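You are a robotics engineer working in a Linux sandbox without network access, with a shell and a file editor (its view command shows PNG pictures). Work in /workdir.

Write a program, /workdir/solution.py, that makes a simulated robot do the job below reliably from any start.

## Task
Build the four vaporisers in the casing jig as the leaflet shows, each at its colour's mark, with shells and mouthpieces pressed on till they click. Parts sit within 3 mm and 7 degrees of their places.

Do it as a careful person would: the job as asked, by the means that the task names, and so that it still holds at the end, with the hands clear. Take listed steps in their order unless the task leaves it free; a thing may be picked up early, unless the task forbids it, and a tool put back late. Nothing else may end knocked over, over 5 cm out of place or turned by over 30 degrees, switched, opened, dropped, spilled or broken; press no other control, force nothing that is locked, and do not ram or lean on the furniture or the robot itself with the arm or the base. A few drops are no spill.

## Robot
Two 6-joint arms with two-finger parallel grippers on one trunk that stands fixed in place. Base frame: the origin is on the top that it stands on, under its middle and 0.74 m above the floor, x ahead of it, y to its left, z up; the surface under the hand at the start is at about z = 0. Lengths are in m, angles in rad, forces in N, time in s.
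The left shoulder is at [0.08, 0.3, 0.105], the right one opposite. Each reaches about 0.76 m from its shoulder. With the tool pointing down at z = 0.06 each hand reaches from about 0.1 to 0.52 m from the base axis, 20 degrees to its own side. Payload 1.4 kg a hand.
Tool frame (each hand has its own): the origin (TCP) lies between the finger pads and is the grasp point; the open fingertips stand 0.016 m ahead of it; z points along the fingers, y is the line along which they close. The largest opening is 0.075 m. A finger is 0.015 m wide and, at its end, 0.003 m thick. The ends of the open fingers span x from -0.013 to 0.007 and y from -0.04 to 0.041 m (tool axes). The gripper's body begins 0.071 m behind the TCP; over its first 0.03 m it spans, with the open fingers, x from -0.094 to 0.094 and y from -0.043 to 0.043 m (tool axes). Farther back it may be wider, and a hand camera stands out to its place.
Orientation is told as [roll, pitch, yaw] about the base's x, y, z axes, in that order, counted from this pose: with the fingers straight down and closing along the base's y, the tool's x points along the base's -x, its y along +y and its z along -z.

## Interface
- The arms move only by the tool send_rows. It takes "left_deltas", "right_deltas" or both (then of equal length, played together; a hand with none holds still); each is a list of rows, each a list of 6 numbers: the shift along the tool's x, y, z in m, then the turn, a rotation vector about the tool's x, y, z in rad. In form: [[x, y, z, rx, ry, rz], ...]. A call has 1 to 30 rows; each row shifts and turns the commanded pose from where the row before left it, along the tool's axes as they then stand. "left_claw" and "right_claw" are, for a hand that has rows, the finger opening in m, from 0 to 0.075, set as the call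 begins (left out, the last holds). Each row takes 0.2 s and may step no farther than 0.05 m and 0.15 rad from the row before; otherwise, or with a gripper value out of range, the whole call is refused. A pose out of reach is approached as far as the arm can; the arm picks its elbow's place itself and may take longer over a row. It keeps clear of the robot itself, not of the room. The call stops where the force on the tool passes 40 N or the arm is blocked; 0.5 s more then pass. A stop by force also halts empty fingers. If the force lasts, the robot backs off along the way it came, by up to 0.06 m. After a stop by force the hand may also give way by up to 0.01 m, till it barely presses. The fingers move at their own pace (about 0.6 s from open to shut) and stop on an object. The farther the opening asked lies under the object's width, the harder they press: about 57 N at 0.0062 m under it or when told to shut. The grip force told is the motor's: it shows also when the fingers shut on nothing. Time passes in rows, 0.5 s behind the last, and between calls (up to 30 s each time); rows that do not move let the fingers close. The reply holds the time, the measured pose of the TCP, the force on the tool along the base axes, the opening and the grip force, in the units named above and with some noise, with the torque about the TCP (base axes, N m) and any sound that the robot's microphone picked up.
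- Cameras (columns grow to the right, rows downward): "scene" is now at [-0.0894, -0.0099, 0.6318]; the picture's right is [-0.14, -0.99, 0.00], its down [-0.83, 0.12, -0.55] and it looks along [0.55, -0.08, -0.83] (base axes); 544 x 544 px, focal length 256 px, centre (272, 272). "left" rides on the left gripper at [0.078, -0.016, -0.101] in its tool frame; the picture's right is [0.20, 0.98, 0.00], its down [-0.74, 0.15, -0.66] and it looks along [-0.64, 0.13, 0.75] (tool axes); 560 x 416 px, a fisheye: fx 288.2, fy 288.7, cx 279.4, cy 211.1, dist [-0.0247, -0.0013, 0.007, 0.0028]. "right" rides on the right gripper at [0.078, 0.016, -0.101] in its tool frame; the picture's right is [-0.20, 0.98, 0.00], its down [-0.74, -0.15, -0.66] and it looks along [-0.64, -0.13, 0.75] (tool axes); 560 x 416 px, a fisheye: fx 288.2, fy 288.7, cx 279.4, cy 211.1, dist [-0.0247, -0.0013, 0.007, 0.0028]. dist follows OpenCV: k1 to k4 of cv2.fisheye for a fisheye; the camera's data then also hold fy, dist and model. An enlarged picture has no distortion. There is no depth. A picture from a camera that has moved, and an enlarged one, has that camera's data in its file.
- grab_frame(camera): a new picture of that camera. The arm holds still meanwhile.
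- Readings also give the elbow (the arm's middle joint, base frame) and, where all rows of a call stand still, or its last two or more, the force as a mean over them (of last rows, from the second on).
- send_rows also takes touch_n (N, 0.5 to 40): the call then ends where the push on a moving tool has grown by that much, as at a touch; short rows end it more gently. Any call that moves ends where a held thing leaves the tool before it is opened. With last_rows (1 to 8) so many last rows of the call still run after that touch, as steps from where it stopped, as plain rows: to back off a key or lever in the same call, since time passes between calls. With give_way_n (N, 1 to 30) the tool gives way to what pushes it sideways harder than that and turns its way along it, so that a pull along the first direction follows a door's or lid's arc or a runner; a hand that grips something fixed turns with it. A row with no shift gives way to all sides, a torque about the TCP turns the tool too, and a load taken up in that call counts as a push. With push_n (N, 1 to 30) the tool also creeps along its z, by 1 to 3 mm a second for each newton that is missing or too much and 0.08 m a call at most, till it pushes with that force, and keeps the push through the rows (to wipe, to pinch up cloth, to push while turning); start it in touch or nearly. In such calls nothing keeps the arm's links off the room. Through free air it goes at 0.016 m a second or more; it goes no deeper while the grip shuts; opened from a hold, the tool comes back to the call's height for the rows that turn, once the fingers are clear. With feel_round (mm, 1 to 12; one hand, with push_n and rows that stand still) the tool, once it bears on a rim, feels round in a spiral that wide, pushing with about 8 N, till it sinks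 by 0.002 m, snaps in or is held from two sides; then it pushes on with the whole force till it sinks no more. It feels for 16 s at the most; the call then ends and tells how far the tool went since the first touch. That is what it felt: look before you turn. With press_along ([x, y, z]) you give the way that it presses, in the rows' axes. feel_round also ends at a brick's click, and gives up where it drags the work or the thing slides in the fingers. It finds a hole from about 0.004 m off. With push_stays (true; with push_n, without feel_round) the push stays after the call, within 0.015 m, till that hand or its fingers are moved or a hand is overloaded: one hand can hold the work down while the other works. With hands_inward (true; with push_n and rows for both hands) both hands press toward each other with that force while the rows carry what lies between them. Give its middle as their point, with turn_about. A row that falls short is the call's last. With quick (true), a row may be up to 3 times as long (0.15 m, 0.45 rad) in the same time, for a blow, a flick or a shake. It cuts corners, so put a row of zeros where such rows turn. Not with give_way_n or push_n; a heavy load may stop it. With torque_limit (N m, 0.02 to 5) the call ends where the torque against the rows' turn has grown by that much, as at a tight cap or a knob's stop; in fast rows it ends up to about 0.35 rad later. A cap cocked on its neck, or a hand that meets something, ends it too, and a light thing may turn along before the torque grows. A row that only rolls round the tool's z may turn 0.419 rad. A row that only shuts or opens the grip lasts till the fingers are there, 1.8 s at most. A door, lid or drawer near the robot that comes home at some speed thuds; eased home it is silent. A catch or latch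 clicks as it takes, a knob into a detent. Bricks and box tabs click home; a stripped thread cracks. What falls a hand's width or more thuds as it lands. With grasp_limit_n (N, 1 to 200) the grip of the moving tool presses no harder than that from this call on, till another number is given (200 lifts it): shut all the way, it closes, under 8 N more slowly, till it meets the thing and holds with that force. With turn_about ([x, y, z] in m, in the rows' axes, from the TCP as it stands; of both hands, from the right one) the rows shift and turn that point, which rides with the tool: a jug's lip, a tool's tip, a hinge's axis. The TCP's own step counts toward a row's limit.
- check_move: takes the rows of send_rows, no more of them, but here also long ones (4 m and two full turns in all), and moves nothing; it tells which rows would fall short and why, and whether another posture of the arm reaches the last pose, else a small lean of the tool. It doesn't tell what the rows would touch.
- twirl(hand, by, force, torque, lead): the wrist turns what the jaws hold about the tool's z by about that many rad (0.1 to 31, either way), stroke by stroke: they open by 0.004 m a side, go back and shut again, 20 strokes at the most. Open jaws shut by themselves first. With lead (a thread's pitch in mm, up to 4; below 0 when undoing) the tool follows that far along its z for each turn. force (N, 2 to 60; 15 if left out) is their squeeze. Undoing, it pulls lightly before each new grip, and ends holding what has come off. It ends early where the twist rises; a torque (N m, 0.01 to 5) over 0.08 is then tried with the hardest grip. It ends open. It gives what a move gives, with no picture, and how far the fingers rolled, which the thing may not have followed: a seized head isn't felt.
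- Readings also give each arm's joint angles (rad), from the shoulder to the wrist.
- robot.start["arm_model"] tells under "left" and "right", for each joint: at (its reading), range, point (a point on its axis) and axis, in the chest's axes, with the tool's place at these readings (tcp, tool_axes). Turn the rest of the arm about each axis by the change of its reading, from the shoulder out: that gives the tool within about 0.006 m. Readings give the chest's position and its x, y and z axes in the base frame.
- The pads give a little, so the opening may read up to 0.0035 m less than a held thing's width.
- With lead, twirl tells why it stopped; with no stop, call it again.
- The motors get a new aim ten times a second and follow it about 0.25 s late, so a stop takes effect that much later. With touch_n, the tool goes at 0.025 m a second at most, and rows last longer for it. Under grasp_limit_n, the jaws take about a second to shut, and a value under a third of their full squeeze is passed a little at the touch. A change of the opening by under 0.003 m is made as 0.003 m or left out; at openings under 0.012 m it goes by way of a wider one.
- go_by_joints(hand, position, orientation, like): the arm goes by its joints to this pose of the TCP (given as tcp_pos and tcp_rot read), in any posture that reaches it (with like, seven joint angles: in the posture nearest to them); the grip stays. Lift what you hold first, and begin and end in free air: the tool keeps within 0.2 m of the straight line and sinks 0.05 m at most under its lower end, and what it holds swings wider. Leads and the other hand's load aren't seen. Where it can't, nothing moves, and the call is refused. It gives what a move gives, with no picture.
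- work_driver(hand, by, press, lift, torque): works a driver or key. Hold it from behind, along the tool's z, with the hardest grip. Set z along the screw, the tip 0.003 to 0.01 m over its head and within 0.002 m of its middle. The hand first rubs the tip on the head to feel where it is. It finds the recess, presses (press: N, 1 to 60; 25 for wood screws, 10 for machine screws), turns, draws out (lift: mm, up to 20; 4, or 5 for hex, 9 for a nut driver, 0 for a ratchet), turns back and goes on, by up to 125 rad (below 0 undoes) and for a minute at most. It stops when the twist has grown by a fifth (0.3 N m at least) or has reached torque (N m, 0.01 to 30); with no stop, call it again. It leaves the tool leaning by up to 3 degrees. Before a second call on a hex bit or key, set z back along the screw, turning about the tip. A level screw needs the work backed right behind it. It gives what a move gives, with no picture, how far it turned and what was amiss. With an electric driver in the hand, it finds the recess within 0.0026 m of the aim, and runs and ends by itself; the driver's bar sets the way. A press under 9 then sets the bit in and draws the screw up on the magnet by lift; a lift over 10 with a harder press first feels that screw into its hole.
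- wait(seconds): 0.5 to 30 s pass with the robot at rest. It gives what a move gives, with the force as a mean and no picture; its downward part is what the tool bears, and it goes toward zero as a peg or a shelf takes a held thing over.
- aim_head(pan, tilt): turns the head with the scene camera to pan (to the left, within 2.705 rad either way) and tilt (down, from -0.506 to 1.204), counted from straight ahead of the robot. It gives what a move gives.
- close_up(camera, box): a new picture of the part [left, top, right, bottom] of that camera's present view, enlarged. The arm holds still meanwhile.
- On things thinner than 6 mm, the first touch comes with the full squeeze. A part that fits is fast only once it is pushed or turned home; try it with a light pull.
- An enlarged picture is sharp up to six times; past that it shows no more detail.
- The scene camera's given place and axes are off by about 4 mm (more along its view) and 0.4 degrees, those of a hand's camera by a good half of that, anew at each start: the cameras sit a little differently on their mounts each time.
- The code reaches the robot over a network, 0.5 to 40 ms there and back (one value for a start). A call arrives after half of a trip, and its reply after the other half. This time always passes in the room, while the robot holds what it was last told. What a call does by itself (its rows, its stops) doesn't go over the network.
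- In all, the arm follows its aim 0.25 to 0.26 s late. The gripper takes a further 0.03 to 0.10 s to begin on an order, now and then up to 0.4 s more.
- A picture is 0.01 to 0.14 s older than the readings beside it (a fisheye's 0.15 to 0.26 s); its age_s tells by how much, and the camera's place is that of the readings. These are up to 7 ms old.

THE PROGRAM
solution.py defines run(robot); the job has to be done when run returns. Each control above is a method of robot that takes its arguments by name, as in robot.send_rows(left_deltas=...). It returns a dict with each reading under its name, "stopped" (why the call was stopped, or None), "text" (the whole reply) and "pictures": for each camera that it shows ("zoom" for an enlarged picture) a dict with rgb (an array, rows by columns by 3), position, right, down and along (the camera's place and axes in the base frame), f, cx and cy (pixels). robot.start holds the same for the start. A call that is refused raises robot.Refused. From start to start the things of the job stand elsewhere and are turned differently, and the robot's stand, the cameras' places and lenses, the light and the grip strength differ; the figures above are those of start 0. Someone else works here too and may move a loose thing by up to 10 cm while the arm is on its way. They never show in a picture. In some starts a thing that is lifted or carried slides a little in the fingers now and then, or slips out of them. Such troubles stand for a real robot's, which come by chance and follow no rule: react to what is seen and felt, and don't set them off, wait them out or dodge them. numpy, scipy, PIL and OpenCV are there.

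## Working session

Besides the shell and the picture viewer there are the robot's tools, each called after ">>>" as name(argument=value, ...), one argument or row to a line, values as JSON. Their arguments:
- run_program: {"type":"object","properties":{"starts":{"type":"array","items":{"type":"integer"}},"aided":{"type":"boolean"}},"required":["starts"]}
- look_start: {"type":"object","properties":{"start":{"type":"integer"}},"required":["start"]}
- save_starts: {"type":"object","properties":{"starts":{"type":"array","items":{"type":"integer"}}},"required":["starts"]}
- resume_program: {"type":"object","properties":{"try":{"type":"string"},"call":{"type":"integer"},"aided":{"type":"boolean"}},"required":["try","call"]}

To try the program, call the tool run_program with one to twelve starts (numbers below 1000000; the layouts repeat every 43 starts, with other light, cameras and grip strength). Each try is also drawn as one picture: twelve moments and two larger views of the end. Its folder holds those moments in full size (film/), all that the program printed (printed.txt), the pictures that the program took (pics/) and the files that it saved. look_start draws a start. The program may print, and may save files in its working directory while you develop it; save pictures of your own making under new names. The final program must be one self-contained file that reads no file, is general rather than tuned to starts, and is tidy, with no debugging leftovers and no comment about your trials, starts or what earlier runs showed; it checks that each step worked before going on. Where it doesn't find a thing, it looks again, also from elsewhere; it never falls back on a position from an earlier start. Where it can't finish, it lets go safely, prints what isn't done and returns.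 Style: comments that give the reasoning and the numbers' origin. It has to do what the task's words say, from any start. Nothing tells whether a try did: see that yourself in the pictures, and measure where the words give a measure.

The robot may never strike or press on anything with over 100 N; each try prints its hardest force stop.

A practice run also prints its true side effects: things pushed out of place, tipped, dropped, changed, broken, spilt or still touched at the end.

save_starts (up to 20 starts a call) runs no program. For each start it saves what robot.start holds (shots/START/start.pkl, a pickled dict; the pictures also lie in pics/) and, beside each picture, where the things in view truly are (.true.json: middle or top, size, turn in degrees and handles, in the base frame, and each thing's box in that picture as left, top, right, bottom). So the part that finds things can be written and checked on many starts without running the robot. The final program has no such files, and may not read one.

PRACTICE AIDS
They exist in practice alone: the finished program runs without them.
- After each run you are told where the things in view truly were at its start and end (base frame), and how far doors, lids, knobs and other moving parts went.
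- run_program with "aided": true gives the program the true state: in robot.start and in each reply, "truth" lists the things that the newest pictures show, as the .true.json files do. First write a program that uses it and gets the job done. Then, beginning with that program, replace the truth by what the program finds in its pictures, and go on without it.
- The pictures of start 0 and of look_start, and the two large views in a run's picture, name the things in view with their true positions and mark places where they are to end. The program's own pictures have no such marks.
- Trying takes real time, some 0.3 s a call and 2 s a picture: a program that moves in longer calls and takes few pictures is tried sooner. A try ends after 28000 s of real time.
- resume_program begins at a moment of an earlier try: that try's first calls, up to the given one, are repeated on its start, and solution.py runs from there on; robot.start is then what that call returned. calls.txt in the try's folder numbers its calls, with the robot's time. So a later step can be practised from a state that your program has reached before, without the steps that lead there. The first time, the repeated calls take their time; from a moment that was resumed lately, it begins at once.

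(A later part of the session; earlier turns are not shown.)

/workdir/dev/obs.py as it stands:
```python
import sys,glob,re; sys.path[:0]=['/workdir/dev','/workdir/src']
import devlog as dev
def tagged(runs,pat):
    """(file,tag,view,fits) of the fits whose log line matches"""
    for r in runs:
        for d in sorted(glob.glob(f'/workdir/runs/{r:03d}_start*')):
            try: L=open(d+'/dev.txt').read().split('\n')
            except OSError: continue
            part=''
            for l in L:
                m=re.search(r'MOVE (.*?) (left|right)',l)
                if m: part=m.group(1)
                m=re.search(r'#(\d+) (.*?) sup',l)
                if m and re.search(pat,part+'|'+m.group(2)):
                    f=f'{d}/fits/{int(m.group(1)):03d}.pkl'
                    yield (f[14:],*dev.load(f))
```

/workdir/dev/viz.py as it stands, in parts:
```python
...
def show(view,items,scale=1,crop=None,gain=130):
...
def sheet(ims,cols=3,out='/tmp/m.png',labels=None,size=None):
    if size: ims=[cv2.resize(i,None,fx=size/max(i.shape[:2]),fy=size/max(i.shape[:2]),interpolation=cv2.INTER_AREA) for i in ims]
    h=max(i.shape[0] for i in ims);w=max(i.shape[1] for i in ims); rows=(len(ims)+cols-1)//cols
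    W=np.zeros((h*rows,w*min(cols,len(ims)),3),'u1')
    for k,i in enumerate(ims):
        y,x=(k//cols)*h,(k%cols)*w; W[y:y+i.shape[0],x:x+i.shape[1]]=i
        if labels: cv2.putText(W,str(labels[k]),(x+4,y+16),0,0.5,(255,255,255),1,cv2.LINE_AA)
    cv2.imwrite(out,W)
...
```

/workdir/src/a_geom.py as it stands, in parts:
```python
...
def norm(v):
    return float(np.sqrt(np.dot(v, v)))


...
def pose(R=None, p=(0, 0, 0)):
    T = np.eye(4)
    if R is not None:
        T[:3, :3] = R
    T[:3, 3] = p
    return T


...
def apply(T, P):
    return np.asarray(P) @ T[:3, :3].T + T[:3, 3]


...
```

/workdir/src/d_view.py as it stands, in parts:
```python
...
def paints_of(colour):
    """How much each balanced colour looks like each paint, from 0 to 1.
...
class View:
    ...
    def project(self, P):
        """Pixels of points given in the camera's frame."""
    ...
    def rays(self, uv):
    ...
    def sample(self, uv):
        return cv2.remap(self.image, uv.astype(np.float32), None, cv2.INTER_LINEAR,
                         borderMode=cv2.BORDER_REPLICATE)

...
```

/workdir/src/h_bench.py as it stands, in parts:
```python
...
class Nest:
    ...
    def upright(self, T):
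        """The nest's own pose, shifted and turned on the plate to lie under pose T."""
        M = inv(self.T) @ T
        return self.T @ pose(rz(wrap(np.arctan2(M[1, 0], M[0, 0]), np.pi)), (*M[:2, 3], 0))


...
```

```bash
cd /workdir && for s in 0 1 3 5; do echo == $s; sed -n '/calibrated/,$p' runs/015_start$s/dev.txt | awk '/sink/{s=s" "$4":"$7"/"$NF; next} {if(s){print "      sinks",s; s=""}; print}' | grep -E "missing|MOVE|DONE|sinks|versus|rests|TROUBLE|Error|!|in hand|sharp" | cut -c6-170; grep missing runs/015_start$s/dev.txt; done
```

```text
== 0
 156 MOVE red mouthpiece right cost 6.0 width 38 height 9 lean 102 tilt 111
 163    sharp [0.81] surprise 1.4 (0.8 -2.1 -0.6)mm (-0.4 -0.2 -0.4)deg
 172    in hand (0.4 -0.3 0.6)mm (-0.4 0.2 -0.2)deg
 179    in hand (-0.2 -0.0 0.2)mm (-0.1 -0.3 -0.0)deg
 sinks  2.0:-2.4)mm/0.9] 3.5:-3.3)mm/0.5] 5.0:-3.5)mm/5.7]
 187    versus touch [ 218.2 -499.9    9. ] tilt 111.4 true [0.219, -0.499, 0.01] 111
 192    #22 rests sup 0.92 n 267
 192    rests (-0.9 0.3 -0.3)mm (-0.4 -0.4 0.7)deg [('red mouthpiece', [0.218, -0.499, 0.01], 111, 150.0)]
 195 MOVE red mouthpiece right cost 3.7 width 38 height 9 lean 60 tilt 24
 205    sharp [0.77] surprise 2.4 (-4.3 -2.2 0.5)mm (0.0 -0.1 0.1)deg
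 207    sharp [0.76] surprise 0.7 (0.1 -0.6 0.1)mm (0.1 -0.2 0.1)deg
 214    in hand (-1.1 -0.4 -1.4)mm (0.2 -0.0 0.3)deg
 225    in hand (0.0 -0.0 -0.1)mm (0.1 -0.0 0.1)deg
 sinks  2.0:-1.1)mm/] 3.5:-1.3)mm/2.1] 5.0:-1.6)mm/4.2]
 235    versus touch [ 311.2 -456.6   17.9] tilt 23.0 true [0.31, -0.456, 0.02] 23
 240    #28 rests sup 0.94 n 209
 240    rests (1.1 -1.8 -0.9)mm (0.0 -0.3 0.5)deg [('red mouthpiece', [0.31, -0.45, 0.015], 0, 0.0)]
 244 MOVE yellow mouthpiece right cost 3.6 width 38 height 9 lean 60 tilt 24
 251    sharp [0.8] surprise 1.8 (3.2 -1.1 0.5)mm (-0.2 -0.3 -0.2)deg
 254    sharp [0.77] surprise 0.7 (0.4 -0.1 0.3)mm (0.0 0.1 0.3)deg
 262    in hand (0.4 -0.3 -0.3)mm (-0.1 0.8 0.1)deg
 278    in hand (0.0 -0.0 -0.0)mm (0.2 0.0 0.1)deg
 sinks  2.0:-3.1)mm/0.8] 3.5:-4.4)mm/2.1] 5.0:-4.5)mm/2.5] 6.5:-4.8)mm/3.5]
 287    versus touch [ 414.1 -455.5   17.8] tilt 23.0 true [0.415, -0.455, 0.02] 23
 292    #34 rests sup 0.94 n 210
 292    rests (-0.9 0.1 -0.5)mm (0.1 -0.3 -0.5)deg [('yellow mouthpiece', [0.414, -0.449, 0.015], 0, -1.0)]
 295 MOVE blue mouthpiece right cost 4.3 width 38 height 9 lean 72 tilt 24
 304    sharp [0.78] surprise 1.2 (-0.5 0.3 -0.5)mm (-0.8 -0.5 -0.2)deg
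 312    in hand (-0.1 -0.3 0.3)mm (0.3 -0.2 -0.5)deg
 322    in hand (-0.3 -0.1 0.1)mm (0.0 2.1 0.1)deg
 sinks  2.0:-2.6)mm/2.1] 3.5:-2.8)mm/5.2]
 328    versus touch [ 219.1 -499.7   18.9] tilt 23.8 true [0.31, -0.45, 0.015] 0
 333    #39 rests sup 0.88 n 245
 333    rests (-0.8 -1.0 0.1)mm (0.4 -0.3 -0.8)deg []
 336 MOVE purple mouthpiece right cost 6.1 width 38 height 9 lean 108 tilt 111
 343    sharp [0.78] surprise 1.1 (0.5 -0.6 -0.6)mm (-0.1 -0.7 -0.5)deg
 350    in hand (0.0 -0.3 0.2)mm (-0.1 0.0 -0.4)deg
 364    in hand (-0.2 -0.0 0.2)mm (-0.2 -0.2 0.0)deg
 sinks  2.0:-1.4)mm/0.4] 3.5:-3.1)mm/0.7] 5.0:-4.4)mm/2.6]
 370    versus touch [ 370.6 -365.7    9.2] tilt 110.8 true [0.414, -0.449, 0.015] 0
 374    #44 rests sup 0.89 n 231
 374    rests (0.2 -0.2 -0.4)mm (-0.3 -0.2 -0.1)deg []
 378 MOVE purple mouthpiece right cost 3.6 width 38 height 9 lean 72 tilt 24
 384    sharp [0.69] surprise 1.1 (-0.1 -2.0 -0.5)mm (0.2 -0.0 0.1)deg
 390    in hand (0.1 -0.2 0.5)mm (-0.1 -0.6 0.5)deg
 399    in hand (-0.3 0.0 0.2)mm (0.1 0.8 0.2)deg
 sinks  2.0:-1.6)mm/0.6] 3.5:-2.2)mm/3.8]
 405    versus touch [ 370.5 -275.7   18.9] tilt 24.0 true [0.496, -0.335, 0.04] 0
 410    #49 rests sup 0.81 n 245
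 410    rests (0.6 -0.3 0.6)mm (0.5 0.1 0.3)deg []
   7   61    #3 scene; missing ['purple end cap']
== 1
 147 DONE red mouthpiece inf
 150 MOVE yellow mouthpiece right cost 3.7 width 38 height 9 lean 60 tilt 24
 156    sharp [0.84] surprise 1.4 (2.0 -2.2 0.0)mm (-0.4 -0.1 0.8)deg
 163    in hand (-1.2 -0.3 0.0)mm (0.2 0.1 0.3)deg
 175    in hand (-0.2 -0.1 0.3)mm (0.0 -0.0 0.2)deg
 sinks  2.0:-2.8)mm/-0.6] 3.5:-4.5)mm/-0.1] 5.0:-4.8)mm/0.8] 6.5:-5.2)mm/3.3]
 183    versus touch [190.5  99.8  17.1] tilt 23.7 true [0.186, 0.096, 0.019] 23
 188    #22 rests sup 0.91 n 208
 188    rests (0.3 0.4 -0.5)mm (0.1 0.4 -0.6)deg [('yellow mouthpiece', [0.181, 0.096, 0.015], 0, 90.0)]
 192 MOVE blue mouthpiece right cost 3.9 width 38 height 9 lean 60 tilt 24
 203    sharp [0.78] surprise 1.0 (1.8 -0.7 -0.0)mm (-0.2 0.5 0.2)deg
 210    in hand (-0.3 -0.3 0.1)mm (-0.3 1.4 0.4)deg
 219    in hand (-0.2 -0.1 0.2)mm (-0.0 -0.0 0.2)deg
 sinks  2.0:-2.1)mm/0.3] 3.5:-3.3)mm/1.2] 5.0:-4.5)mm/0.2] 6.5:-5.0)mm/3.8]
 227    versus touch [ 264.8 -456.9   16.4] tilt 23.9 true [0.195, -0.313, 0.007] 0
 233    #27 rests sup 0.94 n 206
 233    rests (-0.1 -2.1 -0.8)mm (-0.4 0.0 0.4)deg []
 236 MOVE purple mouthpiece right cost 6.5 width 38 height 9 lean 126 tilt 111
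 244    sharp [0.6] surprise 1.4 (1.3 0.6 -0.8)mm (-0.7 0.4 0.0)deg
 252    in hand (-1.6 -0.3 -0.6)mm (-0.3 -0.6 -0.1)deg
 260    in hand (-0.2 -0.0 0.2)mm (-0.5 -0.5 0.6)deg
 sinks  2.0:-2.4)mm/0.2] 3.5:-3.3)mm/0.1] 5.0:-5.1)mm/3.5]
 267    versus touch [ 325.3 -275.2    9.1] tilt 110.7 true [0.195, -0.313, 0.007] 0
 273    #32 rests sup 0.72 n 247
 273    rests (0.2 1.0 -0.7)mm (-0.3 0.1 -0.2)deg []
 276 MOVE purple mouthpiece right cost 3.8 width 38 height 9 lean 72 tilt 24
 282    sharp [0.73] surprise 1.4 (0.1 2.4 -0.7)mm (-0.4 -0.0 -0.0)deg
 291    in hand (-0.0 -0.3 1.2)mm (0.4 0.6 -0.0)deg
 299    in hand (-0.2 0.1 0.2)mm (-0.1 1.3 0.4)deg
 sinks  2.0:-0.3)mm/3.4]
 304    versus touch [ 354.5 -454.9   20.3] tilt 23.6 true [0.195, -0.313, 0.007] 0
 309    #37 rests sup 0.73 n 250
 309    rests (-0.5 -1.1 1.2)mm (0.5 -0.1 0.1)deg []
   7   62    #3 scene; missing ['purple end cap']
== 3
 147 MOVE red mouthpiece right cost 3.6 width 38 height 9 lean 60 tilt 24
 155    sharp [0.79] surprise 2.2 (1.6 -2.6 0.8)mm (-0.5 0.1 0.0)deg
 163    in hand (-0.6 -0.3 -0.4)mm (0.4 0.0 -0.2)deg
 173    in hand (-0.1 -0.1 0.3)mm (0.0 0.0 0.1)deg
 sinks  2.0:-1.1)mm/0.7] 3.5:-1.8)mm/1.7] 5.0:-1.9)mm/3.7]
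 179    versus touch [ 100.3 -500.6   18.6] tilt 23.5 true [0.103, -0.503, 0.019] 24
 184    #22 rests sup 0.91 n 213
 184    rests (0.6 -0.6 -0.4)mm (-1.0 0.2 -1.3)deg [('red mouthpiece', [0.096, -0.502, 0.015], 0, 90.0)]
 185 DONE yellow mouthpiece 0.16749286573743505
 186 DONE blue mouthpiece 0.34057674765618684
 189 MOVE purple mouthpiece right cost 6.2 width 38 height 9 lean 102 tilt 111
 197    sharp [0.75] surprise 1.1 (-1.7 -1.4 -0.1)mm (-0.4 0.0 -1.2)deg
 205    in hand (-0.3 -0.3 -0.1)mm (-0.1 0.3 -0.3)deg
 214    in hand (-0.2 0.0 0.2)mm (0.0 -0.2 0.1)deg
 sinks  2.0:-0.5)mm/0.3] 3.5:-1.9)mm/] 5.0:-2.7)mm/4.5]
 222    versus touch [ 235.1 -499.5    8.8] tilt 111.1 true [0.096, -0.502, 0.015] 0
 227    #27 rests sup 0.88 n 260
 227    rests (-0.2 0.3 -0.4)mm (-0.1 -0.5 0.1)deg []
 230 MOVE purple mouthpiece right cost 3.9 width 38 height 9 lean 60 tilt 24
 240    sharp [0.74] surprise 1.8 (-3.1 -1.9 0.7)mm (0.2 -0.1 -0.1)deg
 247    in hand (-1.0 -0.3 0.0)mm (0.5 0.4 0.5)deg
 254    in hand (-0.1 -0.1 0.2)mm (0.1 0.0 0.2)deg
 sinks  2.0:-1.5)mm/0.4] 3.5:-2.1)mm/]
 261    versus touch [ 356.  -499.5   18.2] tilt 23.8 true [0.474, -0.571, 0.007] 0
 266    #32 rests sup 0.93 n 209
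 266    rests (1.1 0.2 -0.3)mm (-0.8 -0.1 0.7)deg []
   7   57    #3 scene; missing ['purple end cap', 'top seal']
== 5
 154 MOVE red mouthpiece right cost 3.4 width 38 height 9 lean 60 tilt 24
 161    sharp [0.77] surprise 1.2 (0.8 1.1 -0.4)mm (-0.8 -0.1 -0.0)deg
 168    in hand (-1.3 -0.3 -0.6)mm (0.4 -0.3 -0.1)deg
 179    in hand (-0.2 -0.1 0.4)mm (0.1 0.1 0.1)deg
 sinks  2.0:-2.0)mm/0.6] 3.5:-3.4)mm/0.6] 5.0:-3.3)mm/2.5] 6.5:-3.6)mm/4.4]
 187    versus touch [ 161.  -499.4   18.3] tilt 22.9 true [0.153, -0.495, 0.019] 23
 192    #22 rests sup 0.87 n 214
 192    rests (1.8 -0.0 -0.4)mm (-1.0 0.6 -0.9)deg [('red mouthpiece', [0.148, -0.495, 0.015], 0, 90.0)]
 195 MOVE yellow mouthpiece right cost 5.9 width 38 height 9 lean 114 tilt 111
 206    sharp [0.85] surprise 1.5 (-1.1 -1.1 -0.5)mm (-1.0 0.5 0.2)deg
 212    in hand (-1.0 -0.3 0.1)mm (-0.1 0.2 -0.4)deg
 219    ! stopped in row 22 (right hand): the held thing left the tool; the commanded pose is now the measured one
 219 TROUBLE the right arm stopped on its way: stopped in row 22 (right hand): the held thing left the tool; the commanded pose is now the measured one
 220 DONE blue mouthpiece 0.2821717033788929
 222 MOVE purple mouthpiece right cost 4.4 width 38 height 9 lean 72 tilt 24
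 231    sharp [0.73] surprise 1.3 (-2.3 0.8 -0.6)mm (-0.1 0.1 -1.1)deg
 240    in hand (-0.3 -0.3 0.5)mm (0.4 0.2 -0.1)deg
 247    in hand (-0.3 -0.0 0.5)mm (0.1 -0.8 -0.1)deg
 sinks  2.0:-2.6)mm/1.5] 3.5:-2.8)mm/2.9]
 254    versus touch [ 473.7 -500.8   18.8] tilt 23.6 true [0.299, -0.545, 0.007] 0
 259    #29 rests sup 0.76 n 250
 259    rests (-0.2 -0.7 0.4)mm (1.0 0.2 -0.2)deg []
   8   59    #3 scene; missing ['top seal']
```

```bash
cd /workdir && export OMP_NUM_THREADS=1 OPENBLAS_NUM_THREADS=1
cat > /tmp/t.py <<'E'
import sys; sys.path[:0]=['/workdir/dev','/workdir/src']
from obs import *
from viz import *
def blue(view,shape,T,others):
    P=apply(T,shape.corners); uv=view.project(P); lo,hi=uv.min(0),uv.max(0)
    g=np.stack(np.meshgrid(*np.linspace(lo,hi,50).T),-1); rays=view.rays(g.reshape(-1,2))
    d,piece=shape.hit(T,rays); drawn=np.isfinite(d)&(shape.paints[piece]==BLUE)
    free=np.ones(len(d),bool)
    for o,To in others: free&=~(o.hit(To,rays)[0]<np.minimum(d,norm(P.mean(0))))
    seen=paints_of(view.sample(g)).reshape(-1,9)[:,BLUE]*free; drawn=drawn&free
    return 2*(seen*drawn).sum()/(seen.sum()+drawn.sum()+10),drawn.sum()
ims=[]
for f,tag,view,fits in tagged([11,14],r'core\|(core|held|built)'):
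    F=fits[-1]; v,S,g,prior,oth,slack=F.args
    A=Fit(v,S,g,prior,oth,slack); B=Fit(v,S,g@pose(rz(np.pi)),prior,oth,slack)
    print(f,tag,'sharp %.2f %.2f'%(A.sharpness,B.sharpness),'blue %.2f %d | %.2f %d'%(*blue(v,S,A.T,oth),*blue(v,S,B.T,oth)))
    if tag=='core': ims.append(show(v,[(S,A.T,oth)]))
sheet(ims[:12],4,size=400)
E
python3 /tmp/t.py
```

```text
011_start0/fits/026.pkl core sharp 0.71 0.68 blue 0.18 30 | 0.07 195
011_start0/fits/027.pkl held sharp 0.66 0.57 blue 0.43 31 | 0.10 180
011_start0/fits/032.pkl built sharp 0.56 0.55 blue 0.04 17 | 0.01 176
011_start10/fits/028.pkl core sharp 0.73 0.56 blue 0.91 226 | 0.14 35
011_start10/fits/029.pkl held sharp 0.66 0.51 blue 0.85 229 | 0.16 43
011_start10/fits/038.pkl built sharp 0.72 0.63 blue 0.77 231 | 0.16 43
011_start11/fits/026.pkl core sharp 0.72 0.63 blue 0.41 22 | 0.08 213
011_start11/fits/027.pkl held sharp 0.65 0.52 blue 0.48 31 | 0.10 219
011_start11/fits/033.pkl built sharp 0.67 0.64 blue 0.14 32 | 0.05 231
011_start2/fits/027.pkl core sharp 0.71 0.54 blue 0.93 194 | 0.11 22
011_start2/fits/028.pkl held sharp 0.64 0.44 blue 0.92 198 | 0.16 35
011_start2/fits/034.pkl built sharp 0.44 0.40 blue 0.54 224 | 0.09 37
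014_start0/fits/024.pkl core sharp 0.69 0.61 blue 0.46 53 | 0.15 226
014_start0/fits/025.pkl core sharp 0.73 0.63 blue 0.45 38 | 0.12 214
014_start0/fits/026.pkl held sharp 0.65 0.58 blue 0.46 37 | 0.13 213
014_start0/fits/035.pkl built sharp 0.51 0.42 blue 0.06 28 | 0.01 216
014_start10/fits/025.pkl core sharp 0.73 0.57 blue 0.92 214 | 0.15 33
014_start10/fits/026.pkl held sharp 0.64 0.49 blue 0.92 213 | 0.17 39
014_start10/fits/034.pkl built sharp 0.67 0.59 blue 0.79 213 | 0.19 39
014_start11/fits/026.pkl core sharp 0.70 0.54 blue 0.62 208 | 0.06 28
014_start11/fits/027.pkl held sharp 0.63 0.49 blue 0.71 202 | 0.07 23
014_start11/fits/035.pkl built sharp 0.46 0.38 blue 0.73 198 | 0.10 16
```

View /tmp/m.png

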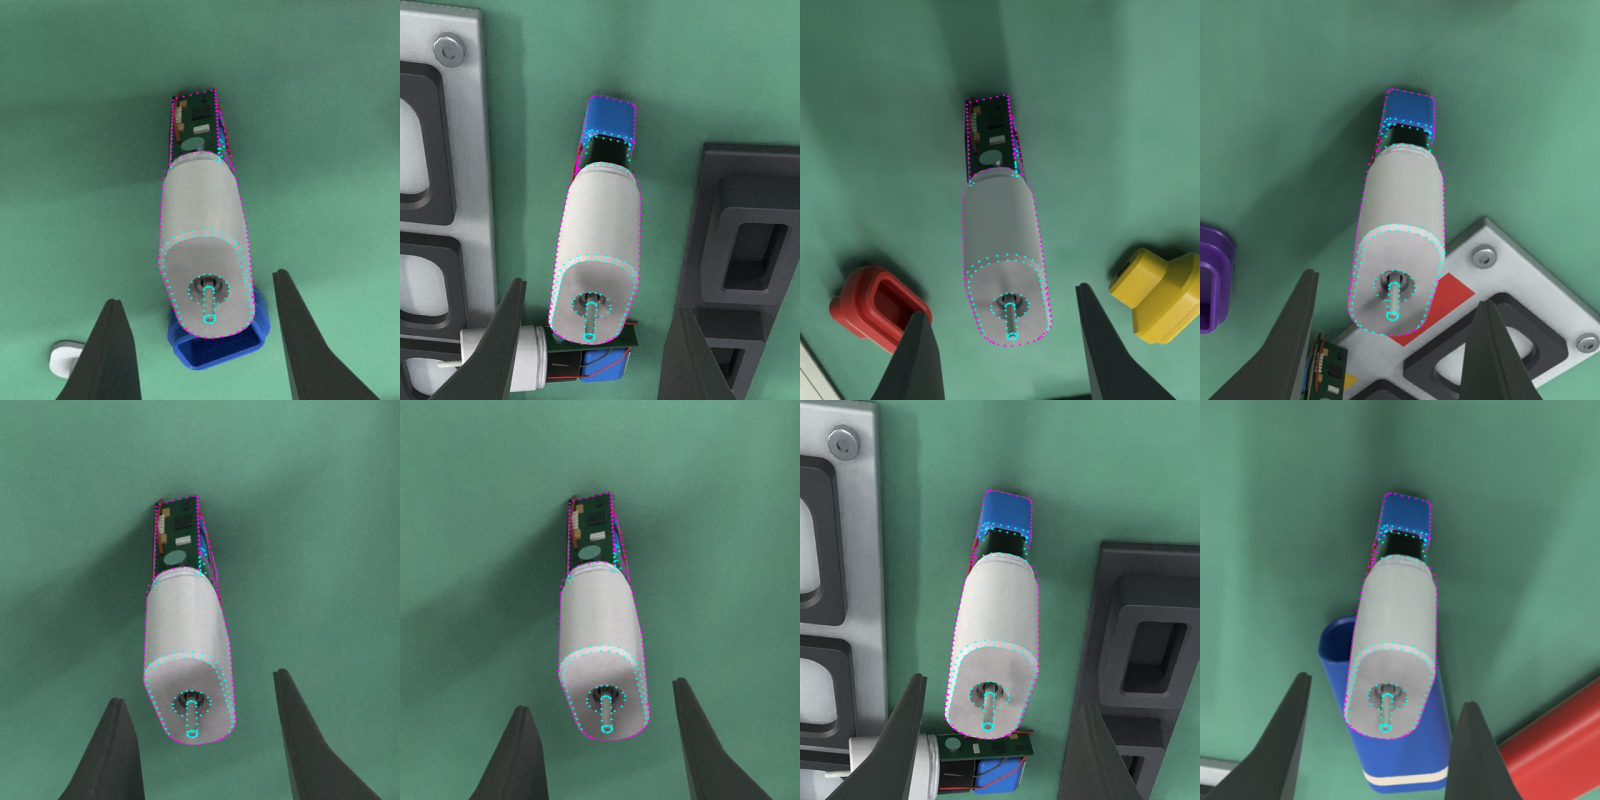

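```bash
cd /workdir && wc -l src/*.py && cat src/a_geom.py src/b_shape.py
```

```text
   101 src/a_geom.py
   103 src/b_shape.py
   154 src/c_parts.py
   260 src/d_view.py
   111 src/devlog.py
   224 src/e_find.py
   328 src/f_arm.py
   381 src/g_plan.py
   197 src/h_bench.py
   233 src/i_job.py
  2092 total
import functools
import itertools

import cv2
import numpy as np
from scipy.spatial import ConvexHull
from scipy.spatial.transform import Rotation
import devlog as dev  # DEV

# ---------------------------------------------------------------------------
# Geometry. Poses are 4x4 matrices; lengths in m, angles in rad.
# ---------------------------------------------------------------------------
MM = 0.001
DEG = np.pi / 180
UP = np.array([0.0, 0.0, 1.0])
DOWN = np.diag([-1.0, 1.0, -1.0])  # the tool's axes at roll = pitch = yaw = 0


def norm(v):
    return float(np.sqrt(np.dot(v, v)))


def unit(v):
    return v / (np.linalg.norm(v, axis=-1, keepdims=True) + 1e-12)


def wrap(angle, period=2 * np.pi):
    return (angle + period / 2) % period - period / 2


def skew(v):
    return np.array([[0, -v[2], v[1]], [v[2], 0, -v[0]], [-v[1], v[0], 0]])


def rot(v):
    """Rotation matrix of a rotation vector."""
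    return cv2.Rodrigues(np.array(v, float))[0]


def rotvec(R):
    return Rotation.from_matrix(R).as_rotvec()


def rx(a):
    c, s = np.cos(a), np.sin(a)
    return np.array([[1, 0, 0], [0, c, -s], [0, s, c]])


def ry(a):
    c, s = np.cos(a), np.sin(a)
    return np.array([[c, 0, s], [0, 1, 0], [-s, 0, c]])


def rz(a):
    c, s = np.cos(a), np.sin(a)
    return np.array([[c, -s, 0], [s, c, 0], [0, 0, 1]])


def pose(R=None, p=(0, 0, 0)):
    T = np.eye(4)
    if R is not None:
        T[:3, :3] = R
    T[:3, 3] = p
    return T


def shift(x=0.0, y=0.0, z=0.0):
    return pose(None, (x, y, z))


def inv(T):
    return pose(T[:3, :3].T, -T[:3, :3].T @ T[:3, 3])


def apply(T, P):
    return np.asarray(P) @ T[:3, :3].T + T[:3, 3]


def nudge(T, d):
    """T shifted by d[:3] and turned about its own origin by d[3:], both in the outer axes."""
    return pose(rot(d[3:]) @ T[:3, :3], T[:3, 3] + d[:3])


def gap(A, B):
    """The nudge that takes pose A to pose B."""
    return np.r_[B[:3, 3] - A[:3, 3], rotvec(B[:3, :3] @ A[:3, :3].T)]


def turn6(R):
    """R as it acts on a nudge."""
    return np.kron(np.eye(2), R)


def spread(shifts, turns, R=None):
    """Covariance of a nudge from its deviations in mm and degrees, along the axes R."""
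    S = np.diag(np.r_[np.ones(3) * shifts * MM, np.ones(3) * turns * DEG] ** 2)
    return S if R is None else turn6(R) @ S @ turn6(R).T


def ramp(x, lo, hi):
    return np.clip((x - lo) / (hi - lo), 0, 1)
from a_geom import *  # DEV


# ---------------------------------------------------------------------------
# Shapes: every thing is a union of painted convex pieces.
# ---------------------------------------------------------------------------
BENCH, RED, YELLOW, BLUE, PURPLE, WHITE, BLACK, MIXED, LIGHT = range(9)
COLOURS = {RED: "red", YELLOW: "yellow", BLUE: "blue", PURPLE: "purple"}


def ring(z, length, width, radius=0.0, x=0.0, y=0.0):
    """Corner points (m) of a rounded rectangle given in mm."""
    arc = np.linspace(0, np.pi / 2, 7 if radius > 4.5 else 4 if radius > 0 else 1)
    points = []
    for k, (sx, sy) in enumerate(((1, 1), (-1, 1), (-1, -1), (1, -1))):
        for a in arc + k * np.pi / 2:
            points.append((x + sx * (length / 2 - radius) + radius * np.cos(a),
                           y + sy * (width / 2 - radius) + radius * np.sin(a), z))
    return np.array(points) * MM


def along_edges(A, B, spacing):
    """Evenly spaced points on the segments A-B, with the index of each one's segment."""
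    counts = np.maximum(1, np.round(np.linalg.norm(B - A, axis=1) / spacing)).astype(int)
    index = np.repeat(np.arange(len(A)), counts)
    part = np.concatenate([(np.arange(n) + 0.5) / n for n in counts])[:, None]
    return A[index] + part * (B - A)[index], index


class Piece:
    """The convex hull of some points. A rough piece fills space, but its edges are not sought."""

    def __init__(self, paint, *points, dark=False, rough=False):
        self.paint, self.dark, self.rough = paint, dark, rough
        hull = ConvexHull(np.vstack(points))
        self.corners = hull.points[hull.vertices]
        self.middle, self.span = self.corners.mean(0), (self.corners[:, 2].min(), self.corners[:, 2].max())
        self.planes = np.unique(hull.equations.round(6), axis=0)
        normals = hull.equations[:, :3]
        edges = [(*np.delete(hull.simplices[i], k), i, j)
                 for i, row in enumerate(hull.neighbors) for k, j in enumerate(row)
                 if i < j and normals[i] @ normals[j] < 0.9995]
        a, b, i, j = np.array(edges).T
        self.edges = hull.points[a], hull.points[b], normals[i], normals[j]

    def scaled(self, scale):
        piece = Piece(self.paint, self.corners * scale, dark=self.dark, rough=self.rough)
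        a, b, n1, n2 = self.edges
        piece.edges = a * scale, b * scale, unit(n1 / scale), unit(n2 / scale)
        return piece


class Shape:
    """Pieces, and points on their edges that a picture can be searched for."""

    def __init__(self, pieces, spacing=2 * MM):
        self.pieces = pieces
        self.corners = np.vstack([p.corners for p in pieces])
        self.low, self.high = self.corners.min(0), self.corners.max(0)
        self.centre = (self.low + self.high) / 2
        self.radius = np.linalg.norm(self.corners - self.centre, axis=1).max()
        A, B, n1, n2 = (np.vstack(column) for column in zip(*(p.edges for p in pieces)))
        self.points, i = along_edges(A, B, spacing)
        self.tangents, self.n1, self.n2 = unit(B - A)[i], n1[i], n2[i]
        self.crease = np.abs((self.n1 * self.n2).sum(1) - 0.9) > 0.0999
        self.exact = np.repeat([not p.rough for p in pieces], [len(p.edges[0]) for p in pieces])[i]
        self.planes = np.vstack([p.planes for p in pieces])
        self.first = np.cumsum([0] + [len(p.planes) for p in pieces[:-1]])
        self.paints = np.array([p.paint for p in pieces])

    def hit(self, T, rays):
        """Depth and piece where rays from the origin first meet the shape at pose T."""
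        eye = inv(T)[:3, 3]
        slope = (rays @ T[:3, :3] @ self.planes[:, :3].T).astype(np.float32)
        height = (self.planes[:, :3] @ eye + self.planes[:, 3]).astype(np.float32)
        t = -height / np.where(np.abs(slope) < 1e-9, np.float32(1e-9), slope)
        enter = np.maximum.reduceat(np.where(slope < 0, t, -np.inf), self.first, axis=1)
        leave = np.minimum.reduceat(np.where(slope >= 0, t, np.inf), self.first, axis=1)
        enter[(enter > leave) | (enter < 0)] = np.inf
        nearest = enter.argmin(1)
        return enter[np.arange(len(rays)), nearest], nearest

    def distance(self, P):
        """Signed distance of points from the shape; a little too small beside corners."""
        heights = P @ self.planes[:, :3].T + self.planes[:, 3]
        return np.maximum.reduceat(heights, self.first, axis=1).min(1)


def block(paint, z0, z1, *outline, rough=False, **place):
    return Piece(paint, ring(z0, *outline, **place), ring(z1, *outline, **place), rough=rough)


def filler(z0, z1, *outline, **place):
    return block(MIXED, z0, z1, *outline, rough=True, **place)


def hollow(paint, z, *outline, facing=1, deep=0.0):
    """The mouth of a hollow in a face at height z: a dark film, with its edge `deep` down a chamfer."""
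    piece = Piece(paint, ring(z - 0.03, *outline), ring(z + 0.03, *outline), dark=True)
    edge = ring(z - facing * deep, *outline)
    normal = np.tile(facing * UP, (len(edge), 1))
    piece.edges = edge, np.roll(edge, 1, 0), normal, normal
    return piece
```

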